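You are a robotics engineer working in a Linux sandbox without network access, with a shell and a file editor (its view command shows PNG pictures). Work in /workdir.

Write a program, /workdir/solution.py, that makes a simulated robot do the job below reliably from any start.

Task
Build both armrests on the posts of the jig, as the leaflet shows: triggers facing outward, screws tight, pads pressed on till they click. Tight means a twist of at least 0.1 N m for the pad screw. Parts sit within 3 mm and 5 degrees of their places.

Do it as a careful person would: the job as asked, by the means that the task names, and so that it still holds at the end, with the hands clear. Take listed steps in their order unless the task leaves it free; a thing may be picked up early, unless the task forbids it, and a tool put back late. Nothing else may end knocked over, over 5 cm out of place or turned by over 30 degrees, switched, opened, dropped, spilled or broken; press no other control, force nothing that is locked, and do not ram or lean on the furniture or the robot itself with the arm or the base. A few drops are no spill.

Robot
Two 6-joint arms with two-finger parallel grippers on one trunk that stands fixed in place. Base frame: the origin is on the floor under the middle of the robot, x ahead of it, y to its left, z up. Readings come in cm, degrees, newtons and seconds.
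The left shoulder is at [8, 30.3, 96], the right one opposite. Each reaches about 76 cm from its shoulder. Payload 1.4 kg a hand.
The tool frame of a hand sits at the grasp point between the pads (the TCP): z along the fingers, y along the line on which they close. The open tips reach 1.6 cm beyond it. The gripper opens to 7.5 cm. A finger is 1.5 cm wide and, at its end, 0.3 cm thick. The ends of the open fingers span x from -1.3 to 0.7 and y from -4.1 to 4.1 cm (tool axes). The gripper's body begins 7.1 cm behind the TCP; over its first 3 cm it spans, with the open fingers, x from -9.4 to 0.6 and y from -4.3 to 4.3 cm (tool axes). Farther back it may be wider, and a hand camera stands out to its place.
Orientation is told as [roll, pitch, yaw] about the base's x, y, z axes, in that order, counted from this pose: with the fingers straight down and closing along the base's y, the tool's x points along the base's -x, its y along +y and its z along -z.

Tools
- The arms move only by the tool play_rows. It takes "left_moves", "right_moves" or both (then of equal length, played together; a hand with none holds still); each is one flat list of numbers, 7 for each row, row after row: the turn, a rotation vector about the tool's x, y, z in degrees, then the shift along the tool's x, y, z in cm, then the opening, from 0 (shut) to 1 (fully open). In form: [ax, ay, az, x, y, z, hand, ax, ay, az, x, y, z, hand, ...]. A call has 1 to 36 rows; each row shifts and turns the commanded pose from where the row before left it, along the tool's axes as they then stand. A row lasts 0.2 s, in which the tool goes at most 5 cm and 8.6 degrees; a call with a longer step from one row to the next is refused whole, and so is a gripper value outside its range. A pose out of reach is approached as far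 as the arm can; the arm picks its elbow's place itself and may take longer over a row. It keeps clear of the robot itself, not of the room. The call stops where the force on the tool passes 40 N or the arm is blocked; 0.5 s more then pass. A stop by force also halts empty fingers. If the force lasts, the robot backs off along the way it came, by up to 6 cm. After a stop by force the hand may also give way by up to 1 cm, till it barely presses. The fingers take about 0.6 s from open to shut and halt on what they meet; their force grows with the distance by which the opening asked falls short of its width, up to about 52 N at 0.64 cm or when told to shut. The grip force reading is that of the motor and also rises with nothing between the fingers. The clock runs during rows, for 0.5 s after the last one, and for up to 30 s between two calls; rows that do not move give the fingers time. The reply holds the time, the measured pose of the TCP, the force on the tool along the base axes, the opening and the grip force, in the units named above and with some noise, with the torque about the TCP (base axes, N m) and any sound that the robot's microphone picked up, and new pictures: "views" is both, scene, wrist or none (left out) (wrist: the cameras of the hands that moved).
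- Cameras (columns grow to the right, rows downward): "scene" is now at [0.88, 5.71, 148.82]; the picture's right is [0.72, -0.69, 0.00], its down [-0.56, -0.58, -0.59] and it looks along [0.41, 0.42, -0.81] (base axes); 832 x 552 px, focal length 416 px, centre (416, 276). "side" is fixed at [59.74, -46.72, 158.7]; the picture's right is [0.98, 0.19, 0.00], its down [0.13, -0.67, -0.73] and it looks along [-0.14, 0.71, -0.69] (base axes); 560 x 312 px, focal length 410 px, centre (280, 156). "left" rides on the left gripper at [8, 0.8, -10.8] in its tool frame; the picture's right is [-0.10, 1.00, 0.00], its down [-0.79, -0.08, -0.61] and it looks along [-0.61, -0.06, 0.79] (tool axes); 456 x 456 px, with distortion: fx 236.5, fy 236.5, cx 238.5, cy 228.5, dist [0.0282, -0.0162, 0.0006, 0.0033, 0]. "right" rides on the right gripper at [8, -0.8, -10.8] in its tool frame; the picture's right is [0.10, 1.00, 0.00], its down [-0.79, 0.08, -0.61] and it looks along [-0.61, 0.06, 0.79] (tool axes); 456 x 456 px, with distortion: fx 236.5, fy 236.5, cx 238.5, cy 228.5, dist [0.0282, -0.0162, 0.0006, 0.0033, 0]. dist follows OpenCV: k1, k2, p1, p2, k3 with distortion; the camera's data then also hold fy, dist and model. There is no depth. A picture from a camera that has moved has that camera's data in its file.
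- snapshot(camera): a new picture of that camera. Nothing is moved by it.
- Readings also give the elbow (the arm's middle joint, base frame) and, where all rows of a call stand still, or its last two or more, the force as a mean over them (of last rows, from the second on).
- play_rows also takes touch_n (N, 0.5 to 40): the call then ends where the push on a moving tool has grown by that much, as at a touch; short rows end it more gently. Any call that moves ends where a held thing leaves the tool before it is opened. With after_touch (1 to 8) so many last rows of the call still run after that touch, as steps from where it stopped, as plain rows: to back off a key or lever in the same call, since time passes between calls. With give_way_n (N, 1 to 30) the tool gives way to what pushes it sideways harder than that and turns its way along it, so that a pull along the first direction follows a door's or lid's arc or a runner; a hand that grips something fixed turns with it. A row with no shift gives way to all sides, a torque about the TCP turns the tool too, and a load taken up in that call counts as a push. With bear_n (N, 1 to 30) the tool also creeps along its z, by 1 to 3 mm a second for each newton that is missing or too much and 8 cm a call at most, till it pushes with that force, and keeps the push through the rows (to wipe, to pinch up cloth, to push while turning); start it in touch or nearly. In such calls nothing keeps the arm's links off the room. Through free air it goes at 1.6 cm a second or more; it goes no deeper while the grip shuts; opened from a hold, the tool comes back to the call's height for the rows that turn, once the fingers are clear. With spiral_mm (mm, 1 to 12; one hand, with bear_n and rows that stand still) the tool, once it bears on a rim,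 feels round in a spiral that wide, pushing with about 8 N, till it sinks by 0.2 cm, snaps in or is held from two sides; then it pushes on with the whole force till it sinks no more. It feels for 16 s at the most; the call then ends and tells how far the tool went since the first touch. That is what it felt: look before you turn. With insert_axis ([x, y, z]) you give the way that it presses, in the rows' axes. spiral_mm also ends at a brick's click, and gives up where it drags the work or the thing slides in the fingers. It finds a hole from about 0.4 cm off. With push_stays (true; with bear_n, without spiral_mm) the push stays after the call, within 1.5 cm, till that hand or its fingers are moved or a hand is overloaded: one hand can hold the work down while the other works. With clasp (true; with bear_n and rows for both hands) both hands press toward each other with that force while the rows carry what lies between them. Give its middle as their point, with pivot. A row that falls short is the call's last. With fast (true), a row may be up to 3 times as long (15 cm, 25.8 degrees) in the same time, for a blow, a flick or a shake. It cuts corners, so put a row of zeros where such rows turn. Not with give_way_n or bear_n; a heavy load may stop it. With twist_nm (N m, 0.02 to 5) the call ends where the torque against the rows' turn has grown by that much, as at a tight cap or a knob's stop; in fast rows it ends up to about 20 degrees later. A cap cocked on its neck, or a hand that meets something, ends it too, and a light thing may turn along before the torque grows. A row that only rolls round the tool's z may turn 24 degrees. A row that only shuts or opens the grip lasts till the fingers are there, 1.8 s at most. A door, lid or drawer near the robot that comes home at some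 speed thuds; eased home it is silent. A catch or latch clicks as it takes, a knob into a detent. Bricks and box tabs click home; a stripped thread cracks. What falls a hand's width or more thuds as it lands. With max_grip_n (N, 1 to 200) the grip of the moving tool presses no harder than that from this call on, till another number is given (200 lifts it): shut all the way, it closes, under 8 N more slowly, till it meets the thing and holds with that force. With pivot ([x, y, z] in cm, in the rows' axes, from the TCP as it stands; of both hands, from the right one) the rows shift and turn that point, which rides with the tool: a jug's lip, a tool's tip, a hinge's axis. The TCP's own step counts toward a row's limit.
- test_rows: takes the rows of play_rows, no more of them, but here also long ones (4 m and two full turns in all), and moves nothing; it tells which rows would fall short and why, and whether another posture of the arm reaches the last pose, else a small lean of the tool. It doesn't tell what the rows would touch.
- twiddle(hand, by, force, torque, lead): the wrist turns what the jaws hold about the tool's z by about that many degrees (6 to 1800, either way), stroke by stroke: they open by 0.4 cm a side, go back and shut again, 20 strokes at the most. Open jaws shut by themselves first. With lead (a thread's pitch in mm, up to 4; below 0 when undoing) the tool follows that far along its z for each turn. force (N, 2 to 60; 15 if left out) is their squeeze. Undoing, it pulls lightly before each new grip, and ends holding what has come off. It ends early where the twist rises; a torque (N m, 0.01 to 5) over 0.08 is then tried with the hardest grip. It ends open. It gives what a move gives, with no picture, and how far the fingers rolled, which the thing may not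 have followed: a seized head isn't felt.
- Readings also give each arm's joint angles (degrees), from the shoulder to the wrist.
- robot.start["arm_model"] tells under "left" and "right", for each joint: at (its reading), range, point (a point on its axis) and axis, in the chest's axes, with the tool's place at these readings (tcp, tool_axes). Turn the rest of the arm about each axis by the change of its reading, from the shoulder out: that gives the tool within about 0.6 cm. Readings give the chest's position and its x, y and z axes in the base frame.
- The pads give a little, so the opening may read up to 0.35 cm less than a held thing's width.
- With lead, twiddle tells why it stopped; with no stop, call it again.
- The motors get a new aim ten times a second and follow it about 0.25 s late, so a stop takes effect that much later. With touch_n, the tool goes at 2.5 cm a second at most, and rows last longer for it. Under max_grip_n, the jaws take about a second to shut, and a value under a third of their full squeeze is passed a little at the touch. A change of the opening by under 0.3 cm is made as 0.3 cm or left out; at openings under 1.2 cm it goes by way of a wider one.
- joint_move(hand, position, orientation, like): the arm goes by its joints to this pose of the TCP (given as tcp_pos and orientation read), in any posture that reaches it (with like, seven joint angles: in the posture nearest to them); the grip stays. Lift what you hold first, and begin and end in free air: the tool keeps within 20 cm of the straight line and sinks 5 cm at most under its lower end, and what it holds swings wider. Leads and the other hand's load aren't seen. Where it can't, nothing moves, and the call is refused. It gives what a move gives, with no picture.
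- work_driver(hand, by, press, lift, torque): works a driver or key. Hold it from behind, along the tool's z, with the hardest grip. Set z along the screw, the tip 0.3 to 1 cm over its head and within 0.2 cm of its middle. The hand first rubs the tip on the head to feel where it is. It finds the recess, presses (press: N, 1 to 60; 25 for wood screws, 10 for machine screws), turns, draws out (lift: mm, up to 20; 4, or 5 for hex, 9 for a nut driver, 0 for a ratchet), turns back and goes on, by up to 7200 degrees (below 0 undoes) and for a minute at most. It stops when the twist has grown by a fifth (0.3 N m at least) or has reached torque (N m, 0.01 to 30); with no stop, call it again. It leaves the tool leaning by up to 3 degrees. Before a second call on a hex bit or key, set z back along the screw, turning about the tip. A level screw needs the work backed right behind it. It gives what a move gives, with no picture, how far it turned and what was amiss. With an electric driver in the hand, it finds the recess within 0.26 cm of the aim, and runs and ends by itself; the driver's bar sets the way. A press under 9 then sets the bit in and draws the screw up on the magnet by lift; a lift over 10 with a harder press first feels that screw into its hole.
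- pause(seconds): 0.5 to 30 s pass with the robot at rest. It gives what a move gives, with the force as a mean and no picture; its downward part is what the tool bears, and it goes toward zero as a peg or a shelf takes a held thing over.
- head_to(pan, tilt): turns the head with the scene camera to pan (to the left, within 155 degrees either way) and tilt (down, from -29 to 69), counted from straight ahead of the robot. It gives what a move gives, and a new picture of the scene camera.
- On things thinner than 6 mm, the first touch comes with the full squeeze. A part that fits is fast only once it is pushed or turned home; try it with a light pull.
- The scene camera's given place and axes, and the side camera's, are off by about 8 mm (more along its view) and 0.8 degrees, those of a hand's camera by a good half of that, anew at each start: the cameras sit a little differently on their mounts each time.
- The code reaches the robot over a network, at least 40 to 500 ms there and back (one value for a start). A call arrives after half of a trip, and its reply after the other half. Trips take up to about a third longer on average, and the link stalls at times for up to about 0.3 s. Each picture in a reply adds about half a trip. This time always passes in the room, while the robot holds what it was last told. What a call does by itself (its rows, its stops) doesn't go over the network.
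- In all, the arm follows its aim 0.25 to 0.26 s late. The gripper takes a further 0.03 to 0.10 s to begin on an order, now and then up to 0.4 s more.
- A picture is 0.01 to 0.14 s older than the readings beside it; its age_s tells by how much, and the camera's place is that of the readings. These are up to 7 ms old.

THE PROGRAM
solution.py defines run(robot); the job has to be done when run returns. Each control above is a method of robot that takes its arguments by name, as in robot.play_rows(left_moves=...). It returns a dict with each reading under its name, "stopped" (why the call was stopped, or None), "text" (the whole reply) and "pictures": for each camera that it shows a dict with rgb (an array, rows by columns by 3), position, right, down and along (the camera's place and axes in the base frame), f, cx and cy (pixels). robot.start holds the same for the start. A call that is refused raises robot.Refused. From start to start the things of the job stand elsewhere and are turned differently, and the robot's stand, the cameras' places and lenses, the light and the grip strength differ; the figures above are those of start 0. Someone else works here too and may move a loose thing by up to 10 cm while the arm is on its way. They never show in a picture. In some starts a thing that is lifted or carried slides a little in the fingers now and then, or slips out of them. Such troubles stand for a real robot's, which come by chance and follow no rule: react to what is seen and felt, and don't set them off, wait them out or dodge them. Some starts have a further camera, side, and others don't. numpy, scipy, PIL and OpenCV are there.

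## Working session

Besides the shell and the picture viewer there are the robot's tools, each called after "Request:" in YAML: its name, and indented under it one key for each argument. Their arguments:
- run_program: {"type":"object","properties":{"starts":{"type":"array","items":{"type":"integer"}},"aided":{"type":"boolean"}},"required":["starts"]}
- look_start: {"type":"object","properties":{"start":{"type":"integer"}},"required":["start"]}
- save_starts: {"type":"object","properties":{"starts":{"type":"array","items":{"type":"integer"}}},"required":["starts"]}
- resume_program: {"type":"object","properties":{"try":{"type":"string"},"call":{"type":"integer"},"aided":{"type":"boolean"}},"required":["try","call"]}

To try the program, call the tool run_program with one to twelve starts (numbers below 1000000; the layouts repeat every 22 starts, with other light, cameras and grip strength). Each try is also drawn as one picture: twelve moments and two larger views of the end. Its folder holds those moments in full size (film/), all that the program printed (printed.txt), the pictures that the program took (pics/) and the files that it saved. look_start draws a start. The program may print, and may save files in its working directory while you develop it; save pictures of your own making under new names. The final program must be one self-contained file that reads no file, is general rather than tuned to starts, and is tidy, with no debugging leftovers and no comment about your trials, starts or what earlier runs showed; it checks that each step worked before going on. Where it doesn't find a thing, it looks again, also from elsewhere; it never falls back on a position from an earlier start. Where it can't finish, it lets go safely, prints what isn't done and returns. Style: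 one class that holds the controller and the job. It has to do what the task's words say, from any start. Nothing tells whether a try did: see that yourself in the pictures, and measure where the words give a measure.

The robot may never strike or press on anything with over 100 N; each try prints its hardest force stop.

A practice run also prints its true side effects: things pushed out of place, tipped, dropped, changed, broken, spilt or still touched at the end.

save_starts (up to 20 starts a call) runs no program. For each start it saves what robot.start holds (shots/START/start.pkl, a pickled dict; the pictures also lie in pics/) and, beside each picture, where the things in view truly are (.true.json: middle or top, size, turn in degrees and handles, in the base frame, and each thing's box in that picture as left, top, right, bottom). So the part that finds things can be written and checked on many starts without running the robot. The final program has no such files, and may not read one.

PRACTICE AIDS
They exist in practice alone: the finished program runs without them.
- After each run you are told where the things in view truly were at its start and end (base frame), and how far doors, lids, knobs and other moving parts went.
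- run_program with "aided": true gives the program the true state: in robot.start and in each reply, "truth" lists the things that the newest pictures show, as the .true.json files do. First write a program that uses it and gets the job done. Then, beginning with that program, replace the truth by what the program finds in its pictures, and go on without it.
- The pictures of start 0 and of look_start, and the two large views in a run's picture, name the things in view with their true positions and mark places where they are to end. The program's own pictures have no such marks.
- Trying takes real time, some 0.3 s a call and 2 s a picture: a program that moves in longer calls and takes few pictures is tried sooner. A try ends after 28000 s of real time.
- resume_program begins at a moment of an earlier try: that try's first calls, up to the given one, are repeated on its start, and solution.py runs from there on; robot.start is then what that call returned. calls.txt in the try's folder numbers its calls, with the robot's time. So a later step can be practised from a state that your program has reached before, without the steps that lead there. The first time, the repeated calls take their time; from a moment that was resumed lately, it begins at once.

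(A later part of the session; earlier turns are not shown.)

View /workdir/v/b.png

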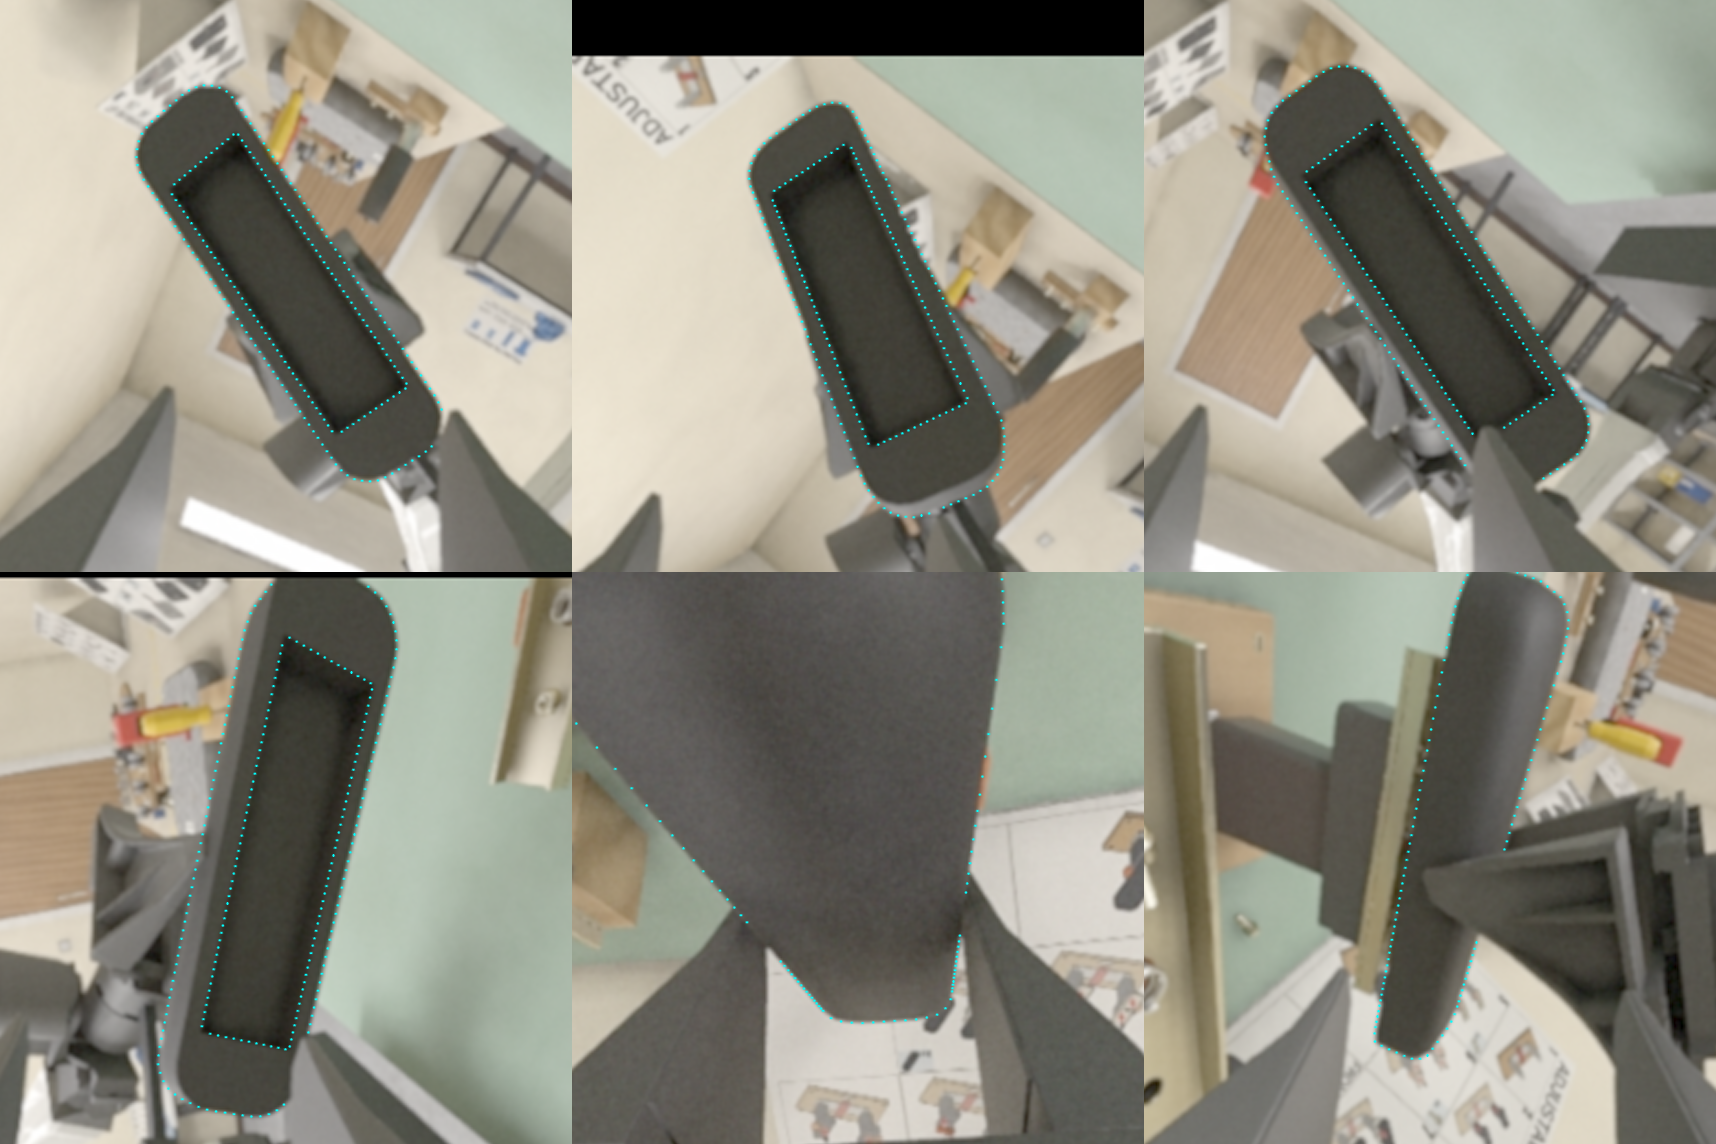

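```bash
cd /workdir && ls && wc -l src/* && cat src/a_geo.py src/b1_shapes.py src/b2_models.py
```

```text
__pycache__
ba1.pkl
ba1.py
ba2.py
cal.pkl
cal2.pkl
cfg.py
column_err.npy
dev.py
devb.py
dv.py
e1.py
e2.py
e3.py
e4.py
e5.py
ed.py
err1.py
err2.py
fg1.py
fg2.py
hy.py
jigs.pkl
jigviews.pkl
kin.py
lay.py
lin.pkl
lp.py
notes.txt
nt.sh
off.py
off2.py
ov.py
pad_err.npy
pics
plate_err.npy
runs
shape.py
shape2.py
sheet.py
shots
solution.py
spring_err.npy
src
start0
sw.py
t1.py
t10.py
t11.py
t12.py
t13.py
t14.py
t15.py
t16.py
t17.py
t18.py
t19.py
t2.py
t20.py
t21.py
t22.py
t23.py
t24.py
t25.py
t26.py
t27.py
t28.py
t29.py
t3.py
t30.py
t31.py
t32.py
t33.py
t34.py
t35.py
t36.py
t37.py
t38.py
t39.py
t4.py
t40.py
t41.py
t42.py
t43.py
t44.py
t45.py
t46.py
t47.py
t48.py
t49.py
t5.py
t50.py
t51.py
t52.py
t53.py
t54.py
t6.py
t7.py
t8.py
t9.py
tab.py
trigger_err.npy
trk0.py
v
vis0.py
x1.py
x10.py
x2.py
x3.py
x4.py
x5.py
x6.py
x7.py
x8.py
x9.py
  200 src/a_geo.py
  107 src/b1_shapes.py
   88 src/b2_models.py
  268 src/b3_vision.py
  135 src/b4_detect.py
  286 src/c_motion.py
  272 src/d_look.py
   62 src/e_plan.py
  335 src/f_job.py
 1753 total
import itertools

import cv2
import numpy as np
from scipy.optimize import least_squares
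from scipy.spatial import ConvexHull
from scipy.spatial.transform import Rotation


class Record:
    """Named values; two records are equal only if they are the same one."""

    def __init__(self, **values):
        vars(self).update(values)


# ---------------------------------------------------------------- poses (cm, degrees, 4 x 4 matrices)

X, Y, Z = range(3)
TABLE = 74.0


def rot(axis, degrees):
    a = np.radians(np.asarray(degrees, float))
    pose = np.zeros(a.shape + (4, 4)) + np.eye(4)
    i, j = (axis + 1) % 3, (axis + 2) % 3
    pose[..., i, i] = pose[..., j, j] = np.cos(a)
    pose[..., j, i], pose[..., i, j] = np.sin(a), -np.sin(a)
    return pose


def shift(x=0.0, y=0.0, z=0.0):
    p = np.stack(np.broadcast_arrays(x, y, z), -1)
    pose = np.zeros(p.shape[:-1] + (4, 4)) + np.eye(4)
    pose[..., :3, 3] = p
    return pose


def flat(x, y, yaw, z=TABLE):
    return shift(x, y, z) @ rot(Z, yaw)


def inv(pose):
    return np.linalg.inv(pose)


def apply(pose, points):
    points = np.asarray(points, float)
    if points.ndim == 1:
        return pose[..., :3, :3] @ points + pose[..., :3, 3]
    return points @ np.swapaxes(pose[..., :3, :3], -1, -2) + pose[..., None, :3, 3]


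def from_step(step):
    """The pose of six numbers: a shift and a rotation vector."""
    pose = shift(*step[:3])
    pose[:3, :3] = cv2.Rodrigues(np.radians(step[3:]))[0]
    return pose


def to_step(pose):
    return np.concatenate([pose[..., :3, 3], Rotation.from_matrix(pose[..., :3, :3]).as_rotvec(degrees=True)], -1)


def yaw_of(pose):
    return np.degrees(np.arctan2(pose[..., 1, 0], pose[..., 0, 0]))


def norm(v):
    return np.linalg.norm(v, axis=-1)


def first(entry):
    return entry[0]


def unit(v):
    return v / (norm(v)[..., None] + 1e-12)


# ---------------------------------------------------------------- the arms

SIDES = {'left': 1, 'right': -1}
LIMITS = np.array([[-140, 165], [-85, 115], [16, 172], [-85, 85], [5, 175], [-115, 115]], float)
FINGERS_DOWN = np.diag([-1.0, 1.0, -1.0, 1.0])
FULL_OPENING = 7.5
STIFFNESS = np.radians([80, 80, 80, 10, 10, 10])
PARKED = np.array([-115, 12, 72, 62, 90, 0.0])
BACKLASH = np.array([0.14, 0.02, 0, 0, 0.01, 0.05])
SHOULDER_SAG = np.array([0, 0, -0.15, 0, -0.55, 0])
VIEW_NOISE = [0.06, 0.06, 0.06, 0.14, 0.14, 0.14]
# Place of the jig, then for each arm: joint offsets, shoulder pose, camera mount, backlash of the first joint.
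CALIBRATION_DOUBT = np.r_[2, 2, 1, np.tile([1.5, 0.5, 0.7, 2.7, 1.7, 2, 0.2, 0.2, 0.3, 0.4, 0.4, 0.05,
                                            0.06, 0.04, 0.04, 0.1, 0.18, 0.1, 0.07], 2)]
HAND_DOUBT = [0.12, 0.12, 0.12, 0.25, 0.25, 0.25]
GRIP_DOUBT = [0.15, 0.06, 0.15, 2.5, 3, 2.5]
SEAT_DOUBT = [0.05, 0.05, 0.05, 0.4, 0.4, 0.4]
NUDGES = np.vstack([np.zeros(6), 0.01 * np.eye(6)])
FRICTION_PLAY = np.array([0.22, 0.1, 0.28, 0.35, 0.3, 0.3])
FRICTION_BY_REACH = np.array([0, 0.016, 0, 0, 0, 0])
WRIST = np.arange(6) > 2
TREMOR = [1.0, 0.9, 0.8, 0.65, 0.5, 0.4, 0, 0]


def link_poses(arm, q):
    """Poses of upper arm, forearm, wrist and tool for joint angles q (..., 6)."""
    side, q = arm.side, np.moveaxis(np.asarray(q, float), -1, 0)
    upper = arm.base @ rot(Z, -side * q[0]) @ shift(x=2) @ rot(Y, q[1])
    fore = upper @ shift(z=26.4) @ rot(Y, q[2])
    wrist = fore @ shift(-6, 0, 24.5) @ rot(Y, q[3])
    tool = wrist @ shift(z=7.4) @ rot(X, side * (90 - q[4])) @ rot(Z, -side * q[5]) @ shift(4.4, 0, 16.63)
    return upper, fore, wrist, tool


def forward(arm, q):
    return link_poses(arm, q)[3]


def inverse(arm, tool):
    """Joint angles for tool poses (..., 4, 4); nan where the arm is too short."""
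    side, tool = arm.side, inv(arm.base) @ tool
    wrist = apply(tool, [-4.4, 0, -16.63])
    heading = np.degrees(np.arctan2(wrist[..., 1], wrist[..., 0]))
    local = rot(Z, -heading) @ tool
    pitch = np.degrees(np.arctan2(local[..., 0, 2], local[..., 2, 2])) % 360
    lean = -np.degrees(np.arcsin(np.clip(local[..., 1, 2], -1, 1)))
    roll = yaw_of(rot(X, -lean) @ rot(Y, -pitch) @ local)
    out = np.hypot(wrist[..., 0], wrist[..., 1]) - 2 - 7.4 * np.sin(np.radians(pitch))
    up = wrist[..., 2] - 7.4 * np.cos(np.radians(pitch))
    upper, fore = 26.4, np.hypot(6, 24.5)
    cosine = (out ** 2 + up ** 2 - upper ** 2 - fore ** 2) / (2 * upper * fore)
    bend = np.arccos(np.where(abs(cosine) <= 1, cosine, np.nan))
    shoulder = np.degrees(np.arctan2(out, up) - np.arctan2(fore * np.sin(bend), upper + fore * np.cos(bend)))
    elbow = np.degrees(bend + np.arctan2(6, 24.5))
    return np.stack([-side * heading, shoulder, elbow, pitch - shoulder - elbow, 90 - side * lean, -side * roll], -1)


def joint_torques(arm, q, point, force):
    """Torques (N m) at the joints from a force at a point of the tool."""
    spots = apply(forward(arm, q + NUDGES), point)
    return (spots[1:] - spots[0]) @ force / np.radians(1)


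def joint_room(q):
    """Degrees left to the nearest joint limit or to the straight elbow; negative if out of reach."""
    room = np.minimum(q - LIMITS[:, 0], LIMITS[:, 1] - q) - [0, 0, 8, 0, 0, 0]
    return np.nan_to_num(room.min(-1), nan=-99)


def beads(a, b, count, radius):
    return np.c_[np.linspace(a, b, count), np.full(count, radius)]


def finger_beads():
    """Points on one shut finger; its thickness grows along y."""
    levels = [1.55, 1.1, 0.6, 0, -0.9, -1.8, -3.3, -4.5, -5.1, -6.6]
    backs = [-0.45, -0.85, -1.25, -1.75, -2.5, -3.3, -5, -7, -9.4, -9.4]
    thick = [0.3, 0.37, 0.45, 0.55, 0.8, 1.1, 1.55, 2.0, 2.2, 2.2]
    return np.vstack([beads([0.65, y, z], [back, y, z], int(2 + (0.65 - back) / 2.2), 0)
                      for z, back, t in zip(levels, backs, thick) for y in (0, t)])


FINGER = finger_beads()
PALM = np.vstack([beads([x, -3.4, -7.9], [x, 3.4, -7.9], 4, 1.1) for x in (-0.3, -3, -5.8, -8.6)] + [
    beads([-4.4, 0, -11], [-4.4, 0, -17.5], 3, 3.4), beads([-8.4, -1, -10], [-8.4, 1, -10], 2, 1.5),
    beads([0, 0, -12.1], [6, 0, -12.1], 4, 1.0), beads([8.7, -0.6, -12], [8.7, 0.6, -12], 2, 1.9)])
ARM = [beads([0, 0, 8], [0, 0, 26.4], 4, 4.8), beads([-5, 0, 4], [-6, 0, 24.5], 5, 4.2),
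       beads([0, 0, 4], [0, 0, 7.4], 2, 4.2)]


def hand_beads(opening):
    finger = FINGER + [0, opening / 2, 0, 0]
    return np.vstack([finger, finger * [1, -1, 1, 1], PALM])


def place_beads(pose, spheres):
    centres = apply(pose, spheres[:, :3])
    return np.concatenate([centres, np.broadcast_to(spheres[:, 3:], centres.shape[:-1] + (1,))], -1)


def box_gap(spheres, frames, halves):
    """Least gap between spheres (..., n, 4) and boxes, given by inverse poses and half sizes."""
    gap = np.full(spheres.shape[:-2], 99.0)
    low, high = spheres.reshape(-1, 4).min(0), spheres.reshape(-1, 4).max(0)
    for frame, half in zip(frames, halves):
        centre = -frame[:3, 3] @ frame[:3, :3]
        reach = half @ abs(frame[:3, :3]) + high[3] + 4
        if (centre + reach > low[:3]).all() and (centre - reach < high[:3]).all():
            d = abs(spheres[..., :3] @ frame[:3, :3].T + frame[:3, 3]) - half
            gap = np.minimum(gap, (norm(np.maximum(d, 0)) + np.minimum(d.max(-1), 0) - spheres[..., 3]).min(-1))
    return gap


def pinch(x, y, low, heading, tilt):
    """A tool pose with a level closing line, the fingertips over (x, y) and their lowest corner at low."""
    pose = rot(Z, heading) @ rot(Y, -tilt) @ FINGERS_DOWN
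    middle = apply(pose, [0.1, 0, 1.1])
    lowest = apply(pose, [[0.65, 0, 1.55], [-0.45, 0, 1.55]])[:, 2].min()
    return shift(x - middle[0], y - middle[1], low - lowest) @ pose


# ---------------------------------------------------------------- what the arms must keep clear of

# Boxes (x0, x1, y0, y1, z0, z1) in the frame of each kind of thing.
BOXES = {
    'jig': [(-6, 6, -12.5, 12.5, 0, 1.5), (-4, 4, -1.2, 1.2, 0, 2.7), (-2.2, 2.2, -7.9, 7.9, 0, 2),
            (-1.8, 1.8, 6.1, 7.9, 0, 9.5), (-1.8, 1.8, -7.9, -6.1, 0, 9.5), (-14, -11, -8, 8, 0, 1.55)],
    'column': [(-1.6, 1.6, -2.5, 2.5, 0, 6), (-1.9, 1.9, -4.8, 4.8, 6, 8.4)],
    'trigger': [(-2.45, 2.45, -1.2, 1.2, 0, 1.55)],
    'spring': [(-0.55, 0.55, -0.55, 0.55, 0, 1.9)],
    'plate': [(-2, 2, -7, 7, 0, 0.2), (-2, -1.75, -7, 7, 0, 1.1), (1.75, 2, -7, 7, 0, 1.1)],
    'screw': [(-0.5, 0.5, -0.5, 0.5, 0, 0.4), (-0.27, 0.27, -0.27, 0.27, -1.4, 0)],
    'pad': [(-2.8, 2.8, -10, 10, 0, 2.8)],
    'driver': [(-2.1, 2.1, -2.1, 2.1, 11.4, 22), (-3, 1.4, -1.4, 1.4, 8.6, 11.4), (-0.3, 0.3, -0.3, 0.3, 0, 8.6)],
    'holder': [(-3.3, 3.7, -13.7, 5.2, 0, 7.1), (-1.7, 1.7, -10.2, -6.8, 7.1, 19.8)],
    'block': [(-1, 1, -1, 1, -1, 1)],
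}


# In the frame of the jig: where parts may lie, and the leaflet, the wall and the next bench.
WORKING_AREA = np.array([[-40, -52], [22, 56]])
SURROUNDINGS = [(16, 40, -8, 45, 0, 28), (25, 40, -100, 100, 0, 60), (-60, 40, 58, 100, 0, 24)]
FINGERTIPS = [0.1, 0, 1.1]
SEARCH = [(0, 0)] * 3 + [(r * np.cos(a), r * np.sin(a)) for r, a in zip(0.04 * np.sqrt(np.arange(2, 16)), 2.4 * np.arange(14))]
DRIVER_STOWED = shift(z=0.6)


def box_beads(boxes, spacing=1.2):
    points = []
    for box in np.reshape(boxes, (-1, 3, 2)):
        axes = [np.linspace(a, b, int(2 + (b - a) / spacing)) for a, b in box]
        grid = np.array(list(itertools.product(*axes)))
        points.append(grid[((grid == box[:, 0]) | (grid == box[:, 1])).sum(1) >= 2])
    points = np.vstack(points)
    return np.c_[points, np.zeros(len(points))]


class Trouble(Exception):
    """A step did not work."""


SCREW_LYING = shift(z=0.48) @ rot(Y, 78)

# The ways in which a part can lie on the table, the usual one first, and the turn after which it looks the same.
RESTS = {
    'column': [(np.eye(4), 180)],
    'trigger': [(np.eye(4), 180)],
    'spring': [(np.eye(4), 1)],
    'plate': [(np.eye(4), 180)],
    'screw': [(shift(x=0.4) @ SCREW_LYING, 360), (shift(z=0.44) @ rot(Y, 180), 1)],
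    'pad': [(np.eye(4), 180)],
}


def facts(count, middle, marks, entry, mouth=None, stand=0, aim=0.05, turn=1.2, weight=0, squeeze=30, distance=19):
    """What is known of a kind of part.

    marks: the points that must come to their places, the leading one first
    entry, mouth, stand: heights over its seat at which it can first touch, meets its hole, and comes to rest
    aim, turn: how truly it has to be held there (cm, degrees)
    weight, squeeze: in newtons
    distance: from how far a hand's camera sees it best"""
    mouth = mouth or entry
    return Record(**locals())


PARTS = {
    'column': facts(2, [0, 0, 5], [[0, 0, 0], [0, 0, 3]], 6.0, aim=0.07, weight=0.8, squeeze=200, distance=25),
    'trigger': facts(2, [0, 0, 0.7], [[-1.35, 0, 0], [-2.4, 0, 0], [0.5, 0, 0]], 1.62, aim=0.045, turn=0.8),
    'spring': facts(2, [0, 0, 0.9], [[0, 0, 0], [0, 0, 0.5]], 1.03, turn=5, squeeze=20),
    'plate': facts(2, [0, 0, 0.3], [[0, 0, 0.2], [0, 3.6, 0.2], [0, -3.6, 0.2]], 0.77, turn=0.5, weight=0.6, squeeze=40, distance=22),
    'screw': facts(4, [0, 0, -0.4], [[0, 0, -1.4], [0, 0, -0.8]], 1.4, 1.17, 0.68, turn=5, distance=18),
    'pad': facts(2, [0, 0, 1.3], [[0, 0, 0], [0, 7, 0], [0, -7, 0]], 1.2, aim=0.06, turn=0.5, weight=1.0, squeeze=40, distance=28),
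    'driver': facts(1, [0, 0, 15], [[0, 0, 0], [0, 0, 4]], 6.5, 6.1, aim=0.1, turn=3, weight=4.0, squeeze=200, distance=26),
    'bit': facts(0, [0, 0, 15], [[0, 0, 0], [0, 0, 4]], 0.93, stand=0.62, aim=0.06, turn=5),
    'holder': facts(0, [0, 0, 7], [[0, 0, 7]], 0),
}

# Height of each part's seat over the foot of the column (of a column: over the table), and the turns in which it fits there.
SEATS = {'column': (3.5, [0]), 'trigger': (6.85, [0]), 'spring': (7.35, [0]), 'plate': (8.4, [0, 180]),
         'screw': (8.6, range(0, 360, 10)), 'bit': (8.79, range(0, 360, 10)), 'pad': (8.6, [0, 180])}


def grasp_set(kind):
    """Tool poses in the frame of a part, with the width that the fingers meet, a cost, and how far over its seat they let go."""
    tilts = np.arange(-32, 51, 4.0)
    if kind == 'column':
        found = [(pinch(0, y, 6.3, heading, tilt), 3.8, 0.2 * (y * heading > 0), 0)
                 for y in (-2, 2) for heading in (90, -90) for tilt in tilts]
    elif kind == 'trigger':
        found = [(pinch(0, 0, 0.6, heading, tilt), 4.9, 0, 1.15) for heading in (90, -90) for tilt in tilts]
    elif kind == 'spring':
        found = [(pinch(0, 0, 1.1, heading, tilt), 1.2, 0, 0.4) for heading in range(0, 360, 15) for tilt in tilts[::2]]
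    elif kind == 'plate':
        found = [(pinch(0, y, 0.2, heading, tilt), 4.0, 0.3 * abs(y), 0)
                 for y in (-2, 0, 2) for heading in (90, -90) for tilt in tilts]
    elif kind == 'pad':
        found = [(pinch(0, y, 0.8, heading, tilt), 5.6, 0.3 * abs(y), 0)
                 for y in (-3, 0, 3) for heading in (90, -90) for tilt in tilts]
    elif kind == 'screw':
        head = apply(SCREW_LYING, [0, 0, 0.16])[0]
        found = [(inv(SCREW_LYING) @ pinch(head + 0.1 * np.cos(np.radians(heading)) * np.sin(np.radians(tilt)), 0, 0.06, heading, tilt), 0.95, 0, 0.78)
                 for heading in (0, 180) for tilt in np.arange(-48, 43, 3.0)]
    else:
        found = [(pinch(0, 0, 11.7, 0, tilt), 4.2, 0, 0) for tilt in np.arange(56, 89, 2.0)]
    poses, widths, costs, releases = map(np.array, zip(*found))
    return Record(poses=poses, widths=widths, costs=costs, releases=releases)

# ---------------------------------------------------------------- how things look: lists of convex pieces

def prism(x0, x1, y0, y1, z0, z1, corner=0.0, bevel=0.0):
    """Corners of a box with rounded upright edges and rounded rims."""
    arc = np.radians(np.linspace(0, 90, 6 if corner > 0.5 else 4 if corner else 1))
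    rims = [(bevel * (1 - np.sin(a)), bevel * (1 - np.cos(a))) for a in np.radians([0, 30, 60, 90] if bevel else [0])]
    return np.array([[(x1 if sx > 0 else x0) - sx * (corner - (corner - inset) * np.cos(a)),
                      (y1 if sy > 0 else y0) - sy * (corner - (corner - inset) * np.sin(a)), z]
                     for rise, inset in rims for z in (z0 + rise, z1 - rise)
                     for sx in (1, -1) for sy in (1, -1) for a in arc])


def disc(x, y, z, radius):
    a = np.linspace(0, 2 * np.pi, 24, endpoint=False)
    return np.c_[x + radius * np.cos(a), y + radius * np.sin(a), np.full(24, z)]


def rod(x, y, z0, z1, radius, top_radius=None):
    return np.vstack([disc(x, y, z0, radius), disc(x, y, z1, top_radius or radius)])


def piece(*corners, outline=True, solid=True):
    """A convex solid, or a flat mark on one. Solids hide what lies behind them."""
    points = np.vstack(corners)
    solid = solid and np.linalg.svd(points - points.mean(0), compute_uv=False)[2] > 1e-6
    planes = np.unique(ConvexHull(points).equations.round(4), axis=0) if solid else None
    centre = (points.min(0) + points.max(0)) / 2
    return Record(points=points, planes=planes, outline=outline, centre=centre, radius=norm(points - centre).max())


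def slab(x0, x1, y0, y1, z0, z1, corner=0.0):
    """A box whose top face shows against its sides."""
    return [piece(prism(x0, x1, y0, y1, z0, z1, corner)), piece(prism(x0, x1, y0, y1, z1, z1, corner))]


def post_pieces(side):
    top = prism(-1.61, 1.61, 6.29, 7.71, 9.5, 9.5) * [1, side, 1]
    holes = [piece(disc(0, z, 7.92 * side, 0.22)[:, [0, 2, 1]]) for z in np.linspace(3.96, 8.38, 5)]
    return [piece(prism(-1.8, 1.8, 6.1, 7.91, 1.96, 9.04) * [1, side, 1], top), piece(top)] + holes


def column_pieces():
    walls = [(-1.89, 1.89, 1.22, 4.79, 6, 8.4), (1.13, 1.89, 0.74, 1.3, 6, 8.4), (-1.89, -1.13, -0.1, 1.3, 6, 8.4), (-1.89, 1.89, -0.1, 1.3, 6, 6.8)]
    return ([piece(prism(-1.5, 1.5, -2.39, 2.39, 0, 6, 0.2)), piece(prism(-1.89, 1.89, -4.79, 4.79, 6, 8.4), solid=False),
             piece(prism(-1.13, 1.13, -1.22, 1.22, 8.4, 8.4)), piece(disc(0, 3.6, 8.4, 0.31)), piece(disc(0, -3.6, 8.4, 0.31))]
            + [piece(prism(*wall) * [1, side, 1], outline=False) for wall in walls for side in (1, -1)])


def finger_pieces():
    levels = [np.array([[0.61, 0, z], [0.61, thick, z], [back, inner, z], [back, inner + 0.26, z]])
              for z, thick, back, inner in [(1.47, 0.25, -0.43, 0), (1.14, 0.34, -0.8, 0), (-0.06, 0.55, -1.76, 0),
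                                            (-1.26, 0.75, -2.87, 0.07), (-2.46, 1.23, -4.16, 0.19)]]
    return [piece(upper, lower, outline='rim') for upper, lower in zip(levels, levels[1:])]


SHINY = ('spring', 'screw')
MODELS = {
    'jig': (slab(-6, 6, -12.5, 12.5, 0.1, 1.35) + slab(-4, 4, -1.17, 1.17, 2.2, 2.65) + slab(-14.03, -11.02, -8, 8, 0, 1.55)
            + [piece(prism(-2.15, 2.15, -7.9, 7.9, 1.5, 1.96)), piece(prism(-5.73, -4.46, -2.27, 2.27, 1.5, 1.5))]
            + [piece(disc(x, y, 1.47, 0.39)) for x in (-4.8, 4.8) for y in (-11.32, 11.32)]
            + [piece(disc(x, 0, 2.65, 0.39)) for x in (-3.1, 3.1)]
            + [piece(disc(-12.52, y, 1.55, 0.28)) for y in (-5.4, -1.8, 1.8, 5.4)] + post_pieces(1) + post_pieces(-1)),
    'column': column_pieces(),
    'trigger': slab(-2.43, -0.28, -1.19, 1.19, 0, 1.45) + [
        piece(prism(-0.28, 0.92, -0.68, 0.68, 0, 1.45)), piece(prism(0.92, 2.43, -1.18, 1.18, 0, 1.45, 0.25, 0.25)),
        piece(disc(-1.35, 0, 1.45, 0.65))],
    'spring': [piece(rod(0, 0, 0, 1.82, 0.59))],
    'plate': [piece(prism(-1.98, 1.98, -7, 7, 0, 0.2)), piece(prism(-1.98, -1.78, -7, 7, 0, 1.08)), piece(prism(1.78, 1.98, -7, 7, 0, 1.08)),
              piece(disc(0, 0, 0.2, 0.72)), piece(disc(0, 3.6, 0.2, 0.41)), piece(disc(0, -3.6, 0.2, 0.41))],
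    'screw': [piece(rod(0, 0, 0, 0.32, 0.47), disc(0, 0, 0.44, 0.2), outline='rim'),
              piece(rod(0, 0, -1.25, 0, 0.245), disc(0, 0, -1.4, 0.13), outline='rim')],
    'pad': [piece(prism(-2.78, 2.78, -9.98, 9.98, -0.25, 2.69, 1.82, 0.62))],
    'driver': [piece(prism(-2.1, 2.1, -2.09, 2.09, 11.4, 22, 0.59, 0.56)), piece(rod(0, 0, 8.77, 9.58, 0.68, 1.45), disc(0, 0, 11.4, 1.45)),
               piece(rod(0, 0, 0.89, 8.8, 0.32), disc(0, 0, 0.04, 0.07)),
               piece(prism(-2.91, -1.2, -0.38, 0.38, 9.99, 10.85)), piece(prism(1.2, 2.08, -0.38, 0.38, 9.99, 10.85))],
    'holder': slab(-3.24, 3.7, -13.71, 5.22, 0, 7.04) + [piece(disc(0, 0, 7.04, 0.37)), piece(rod(0, -8.5, 7.5, 19.6, 1.5), outline=False)],
    'block': [],
    'finger': finger_pieces(),
    'finger base': [piece(prism(-4.2, 0.7, 0, 1.3, -2.6, -2.6), prism(-7.4, 0.7, 0, 2.3, -4.6, -4.6), outline=False),
                    piece(prism(-9.6, 0.8, 0, 2.5, -6.4, -4.6), outline=False)],
    'palm': [piece(prism(-9.7, 0.9, -4.6, 4.6, -8.8, -5.2), outline=False), piece(rod(-4.4, 0, -20, -8.8, 3.2), outline=False)],
    'camera': [piece(prism(7, 10.4, -2.2, 2.2, -13.7, -10.3), outline=False), piece(prism(-2, 8, -1, 1, -12.7, -11.5), outline=False)],
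    'upper arm': [piece(prism(-4.5, 4.5, -5.5, 5.5, -4, 31), outline=False)],
    'forearm': [piece(prism(-10, 0, -5, 5, -3, 8), prism(-9.5, -2.5, -4.5, 4.5, 8, 28), outline=False)],
    'wrist': [piece(prism(-4, 7, -4.5, 4.5, -3, 11), outline=False)],
}
```

```bash
cd /workdir && cat src/c_motion.py
```

```text
class ArmrestBuilder:
    def __init__(self, robot):
        self.robot = robot
        self.random = np.random.default_rng(0)
        self.reply = robot.start
        self.things, self.sounds = [], []
        self.arms = {name: Record(name=name, side=side, nominal=Record(side=side, base=shift(6, 30 * side, 96)),
                                  base=shift(6, 30 * side, 96), offset=np.zeros(6), backlash=BACKLASH,
                                  slack=np.zeros(6), load=np.zeros(6), friction=np.ones(6), read=None, held=None, grip=None,
                                  opening=min(robot.start[name + '_opening'], FULL_OPENING))
                     for name, side in SIDES.items()}
        self.take_readings(robot.start)
        for arm in self.arms.values():
            arm.aim, arm.usual_base = arm.read.copy(), arm.base
            arm.lens = make_view(robot.start['pictures'][arm.name], None, [])
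            arm.mount = arm.given_mount = inv(arm.read_pose) @ picture_pose(robot.start['pictures'][arm.name])

    # ------------------------------------------------------------ readings

    def call(self, control, **arguments):
        reply = getattr(self.robot, control)(**arguments)
        if 'left_tcp_pos' in reply:
            self.take_readings(reply)
        self.sounds += [line for line in reply['text'].split('\n') if line.startswith('heard')]
        return reply

    def take_readings(self, reply):
        self.reply = reply
        for arm in self.arms.values():
            roll, pitch, yaw = reply[arm.name + '_orientation']
            arm.read_pose = shift(*reply[arm.name + '_tcp_pos']) @ rot(Z, yaw) @ rot(Y, pitch) @ rot(X, roll) @ FINGERS_DOWN
            coarse = np.delete(reply[arm.name + '_joint angles'], 2)
            weights = np.array([6, 6, 6, 1, 1, 1])
            misses = to_step(inv(forward(arm.nominal, coarse + NUDGES)) @ arm.read_pose) * weights
            slope = (misses[0] - misses[1:]).T / NUDGES.max()
            read = coarse + np.linalg.solve(slope.T @ slope + np.eye(6), slope.T @ misses[0])
            if arm.read is not None:
                arm.slack = np.clip(arm.slack - (read - arm.read), -arm.backlash, arm.backlash)
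            arm.read = read
            arm.width = reply[arm.name + '_opening']
            if arm.held:
                arm.held.pose = self.tool(arm) @ arm.grip

    def joints(self, arm):
        return arm.read + arm.offset + arm.slack

    def tool(self, arm):
        return forward(arm, self.joints(arm))

    def other(self, arm):
        return self.arms['right' if arm.name == 'left' else 'left']

    # ------------------------------------------------------------ collisions

    def obstacles(self, ignore=()):
        frames, halves = [], []
        for thing in self.things:
            if not any(thing is t for t in ignore):
                for box in np.reshape(getattr(thing, 'boxes', None) or BOXES[thing.kind], (-1, 3, 2)):
                    frames.append(inv(thing.pose @ shift(*box.mean(1))))
                    halves.append((box[:, 1] - box[:, 0]) / 2)
        return frames, halves

    def body(self, arm, q, opening):
        """Spheres on the hand, and spheres on the links of the arm."""
        poses = link_poses(arm, q)
        links = np.concatenate([place_beads(pose, spheres) for pose, spheres in zip(poses, ARM)], -2)
        return place_beads(poses[3], hand_beads(opening)), links

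    def clearance(self, arm, q, opening=None, ignore=(), table=True, load=True, partner=True):
        """Gap between the arm at joint angles q (..., 6) and everything else."""
        hand, links = self.body(arm, q, arm.width if opening is None else opening)
        if arm.held and load:
            hand = np.concatenate([hand, place_beads(forward(arm, q) @ arm.grip, box_beads(BOXES[arm.held.kind]))], -2)
        spheres = np.concatenate([hand, links], -2)
        gap = box_gap(spheres, *self.obstacles([arm.held, *ignore]))
        bulky = spheres if table else spheres[..., 2 * len(FINGER):2 * len(FINGER) + len(PALM), :]
        gap = np.minimum(gap, (bulky[..., 2] - bulky[..., 3]).min(-1) - TABLE)
        gap = np.minimum(gap, box_gap(hand, [shift(4, 0, -60)], [np.array([18, 38, 41])]))
        if partner:
            theirs = self.outline(self.other(arm), self.joints(self.other(arm)))
            ours = self.outline(arm, q)[..., None, :]
            gap = np.minimum(gap, (norm(ours[..., :3] - theirs[:, :3]) - ours[..., 3] - theirs[:, 3]).min((-1, -2)))
        return gap

    def outline(self, arm, q):
        """A few large spheres round a whole arm, to keep the two arms apart."""
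        poses = link_poses(arm, q)
        hand = np.array([[0, 0, 0, 3], [-1.5, 0, -3.5, 4.5], [-2, 0, -7, 6], [-7, 0, -7, 6], [-4.4, 0, -13, 4.5],
                         [3, 0, -12, 2.5], [8.7, 0, -12, 3]])
        return np.concatenate([place_beads(pose, spheres) for pose, spheres in zip(poses, ARM + [hand])], -2)

    # ------------------------------------------------------------ moving

    def play(self, arm, aims, hold=0, **options):
        """Send commanded joint angles to the arm as rows; returns the last reply."""
        rows, last = [], arm.aim
        for aim in aims:
            for count in itertools.count(1):
                poses = forward(arm.nominal, np.linspace(last, aim, count + 1))
                steps = to_step(inv(poses[:-1]) @ poses[1:])
                if norm(steps[:, :3]).max() < 4.8 and norm(steps[:, 3:]).max() < 8.4:
                    break
            rows += [[*step[3:], *step[:3]] for step in steps]
            last = aim
        rows += [[0] * 6] * hold
        for first in range(0, len(rows), 36):
            moves = [float(v) for row in rows[first:first + 36] for v in (*row, arm.opening / FULL_OPENING)]
            extra = {k: v for k, v in options.items() if k != 'views' or first + 36 >= len(rows)}
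            reply = self.call('play_rows', **{arm.name + '_moves': moves}, **extra)
            if reply['stopped'] or 'out of reach' in reply['text']:
                arm.aim, arm.load = arm.read.copy(), np.zeros(6)
                reply['stopped'] = reply['stopped'] or 'out of reach'
                return reply
        arm.aim = np.array(last)
        return reply

    def lead(self, arm, q, push=None):
        """How far the command has to lie beyond the joints to bear what is held, and for a push: a point of the tool and its force."""
        torques = joint_torques(arm, q, *push) if push else np.zeros(6)
        if arm.held:
            part = PARTS[arm.held.kind]
            torques += joint_torques(arm, q, apply(arm.grip, part.middle), [0, 0, part.weight])
        return torques / STIFFNESS

    def bear(self, arm, q, point, force):
        """With the joints at q, push down at a point of the tool. The push lasts till the next move."""
        arm.load = self.lead(arm, q, (point, [0, 0, -force]))
        return self.play(arm, [q - arm.offset + arm.load])

    def drive(self, arm, path, learn=0.8, shake=True, push=None, widen=0.5, **options):
        """Move through true joint angles. The large joints are led by their friction; a slight tremor frees the wrist of its own."""
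        aims, last, way, shaken = [], self.joints(arm), np.zeros(6), WRIST & shake
        rest = arm.read + np.clip(arm.aim - arm.load - arm.read, -0.5, 0.5)
        for q in path:
            moving = (abs(q - last) > 0.03) | shaken
            way, last = np.where(moving, np.copysign(1, q - last), way), np.where(moving, q, last)
            arm.load = self.lead(arm, last, push)
            friction = arm.friction * (FRICTION_PLAY + FRICTION_BY_REACH * norm((forward(arm, last) - arm.base)[:2, 3]))
            slack_aim = np.where(way == 0, rest, last - arm.offset + way * arm.backlash) + arm.load
            aims.append(slack_aim + way * friction * ~shaken)
        aims += [aims[-1]] * 2 + [slack_aim] * (len(TREMOR) - 3 if shake else 1)
        sizes = [0.75] * (len(aims) - len(TREMOR)) + TREMOR
        reply = self.play(arm, [aim + (-1) ** k * sizes[k] * shaken for k, aim in enumerate(aims)], **options)
        arm.last_move = Record(way=way * (not reply['stopped']), goal=last, friction=friction)
        self.learn(arm, learn, widen)
        return reply

    def learn(self, arm, share=0.8, widen=0.5):
        """Make up for a share of the last move's miss from now on; widen is the part of it that is put down to friction."""
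        move = arm.last_move
        short = share * move.way * (move.goal - self.joints(arm))
        wider = np.clip(arm.friction * (1 + widen * ~WRIST * short / move.friction), 0.7, 1.4) / arm.friction
        arm.friction = arm.friction * wider
        arm.aim = arm.aim - move.way * (short - (wider - 1) * move.friction)

    def line_joints(self, arm, goal, start=None, step=1.0):
        start = self.tool(arm) if start is None else start
        turn = to_step(inv(start) @ goal)
        count = int(1 + max(norm(turn[:3]) / step, norm(turn[3:]) / (3 * step)))
        return inverse(arm, np.array([start @ from_step(turn * k / count) for k in range(1, count + 1)]))

    def line(self, arm, goal, step=1.0, **options):
        path = self.line_joints(arm, goal, step=step)
        if joint_room(path).min() < -3:
            raise Trouble('a straight move is out of reach')
        return self.drive(arm, path, **options)

    def route(self, arm, goal):
        """Joint angles of a free way to goal, from two trees that grow toward each other."""
        start = self.joints(arm)
        opening = max(arm.opening, arm.width)
        ends = self.clearance(arm, np.array([start, goal]), opening)

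        def free(a, b):
            q = np.linspace(a, b, int(2 + abs(b - a) @ [0.8, 0.8, 0.6, 0.3, 0.25, 0.15] / 1.5))
            tips = forward(arm, np.vstack([q, start, goal]))[:, :3, 3]
            need = np.minimum(ends[0] - 0.1 + 0.25 * norm(tips[:-2] - tips[-2]), ends[1] - 0.1 + 0.25 * norm(tips[:-2] - tips[-1]))
            return (self.clearance(arm, q, opening) >= np.minimum(need, 2.5)).all()

        def raised(q):
            for rise in ([0, -6, -2, 4, 0, 0], [0, -12, 2, 6, 0, 0], [0, -22, 10, 10, 0, 0]):
                yield np.clip(q + rise, LIMITS[:, 0], LIMITS[:, 1])

        if free(start, goal):
            return [goal]
        for a, b in zip(raised(start), raised(goal)):
            if free(start, a) and free(a, b) and free(b, goal):
                return [a, b, goal]
        trees = [[[start]], [[goal]]]
        for attempt in range(600):
            near, far = trees[attempt % 2], trees[1 - attempt % 2]
            wish = start + (goal - start) * self.random.random() + self.random.normal([0, -10, 0, 0, 0, 0], [15, 20, 20, 25, 20, 30])
            branch = min(near, key=lambda way: norm(way[-1] - wish))
            node = branch[-1] + (wish - branch[-1]) * min(1, self.random.uniform(8, 45) / norm(wish - branch[-1]))
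            if joint_room(node) > 0 and free(branch[-1], node):
                near.append(branch + [node])
                facing = min(far, key=lambda way: norm(way[-1] - node))
                if free(node, facing[-1]):
                    way = (near[-1] + facing[::-1])[::-1 if attempt % 2 else 1]
                    k = 0
                    while k < len(way) - 2:
                        if free(way[k], way[k + 2]):
                            del way[k + 1]
                        else:
                            k += 1
                    return way[1:]
        raise Trouble('no free way for the %s arm' % arm.name)

    def travel(self, arm, goal, **options):
        """Go through free air to joint angles or to a tool pose."""
        arm.base = arm.usual_base
        goal = inverse(arm, goal) if goal.ndim == 2 else goal
        if joint_room(goal) < -3:
            raise Trouble('a pose is out of reach')
        way = self.route(arm, goal)
        before = way[-2] if len(way) > 1 else self.joints(arm)
        ease = goal + (before - goal) * min(1, 2 / (norm(before - goal) + 1e-6))
        reply = self.drive(arm, way[:-1] + [ease, goal], learn=1, shake=False, widen=0, **options)
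        if reply['stopped']:
            raise Trouble('the %s arm was stopped: %s' % (arm.name, reply['stopped']))
        return reply

    def shoulder_arc(self, arm, point):
        """The way that a point of the tool goes for each degree of the shoulder joint."""
        spots = apply(forward(arm, self.joints(arm) + NUDGES[[0, 2]]), point)
        return (spots[1] - spots[0]) / NUDGES.max()

    def settle(self, arm, goal, point, low, high, tolerance=0.05, tries=10, turn=1.2):
        """Hold a point of the tool between two heights over its place at the goal pose, so that the shoulder joint alone lowers it there."""
        arc = self.shoulder_arc(arm, point)
        wanted = apply(goal, point) + (low + high) / 2 * arc / arc[2]
        tolerances = np.array([tolerance, tolerance, (high - low) / 2, 1.2, 1.2, turn])

        def error(q):
            pose = forward(arm, q)
            miss = wanted - apply(pose, point)
            lean = Rotation.from_matrix(goal[:3, :3] @ pose[:3, :3].T).as_rotvec(degrees=True)
            return np.r_[miss[:2] - miss[2] * arc[:2] / arc[2], miss[2], lean] / tolerances

        for _ in range(tries):
            q = self.joints(arm)
            miss = error(q)
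            self.note('  settle', miss * tolerances, q)
            if abs(miss).max() < 1:
                return True
            slope = np.array([miss - error(q + nudge) for nudge in NUDGES[1:]]).T / NUDGES.max()
            for large in ([], [0], [2], [0, 2], [1], [0, 1], [1, 2], [0, 1, 2]):
                used, change = large + [3, 4, 5], np.zeros(6)
                change[used] = np.linalg.solve(slope[:, used].T @ slope[:, used] + 0.05 * np.eye(len(used)), slope[:, used].T @ miss)
                if abs(miss - slope @ change).max() < (0.5 if large else 0.9):
                    break
            self.drive(arm, [q + change])
        return abs(error(self.joints(arm))).max() < 1

    def dip(self, arm, point, depth):
        """Lower a point of the tool with the shoulder joint alone; returns how far it went."""
        before, turn = apply(self.tool(arm), point)[2], -depth / self.shoulder_arc(arm, point)[2]
        self.drive(arm, self.joints(arm) + np.outer([0.33, 0.67, 1], [0, turn, 0, 0, 0, 0]), learn=0, shake=False)
        return before - apply(self.tool(arm), point)[2]

    def probe(self, arm, point, depth, clear):
        """Lower a point of the tool by depth, or till it rests on something and the wrist yields. The first part of the way is clear."""
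        sunk, extra, wrist = 0, 0, arm.read[3]
        for _ in range(7):
            sunk += self.dip(arm, point, depth - sunk + extra)
            self.note('  probe', depth, sunk, extra, arm.read[3] - wrist, arm.friction[1])
            if extra == 0 and not clear < sunk < depth:
                self.learn(arm)
            else:
                extra += 0.2
            if sunk > depth - 0.1 or extra > 0.9 or sunk > clear and abs(arm.read[3] - wrist) > 0.22:
                return

    def hoist(self, arm, point, height):
        for _ in range(5):
            if height > 0.12:
                height += self.dip(arm, point, -height)
                self.learn(arm)

    def jaws(self, arm, opening, force=200, **options):
        """Open or shut the fingers with the joints at rest."""
        arm.opening = float(np.clip(opening, 0, FULL_OPENING))
        return self.play(arm, [arm.aim], hold=2, max_grip_n=force, **options)
```

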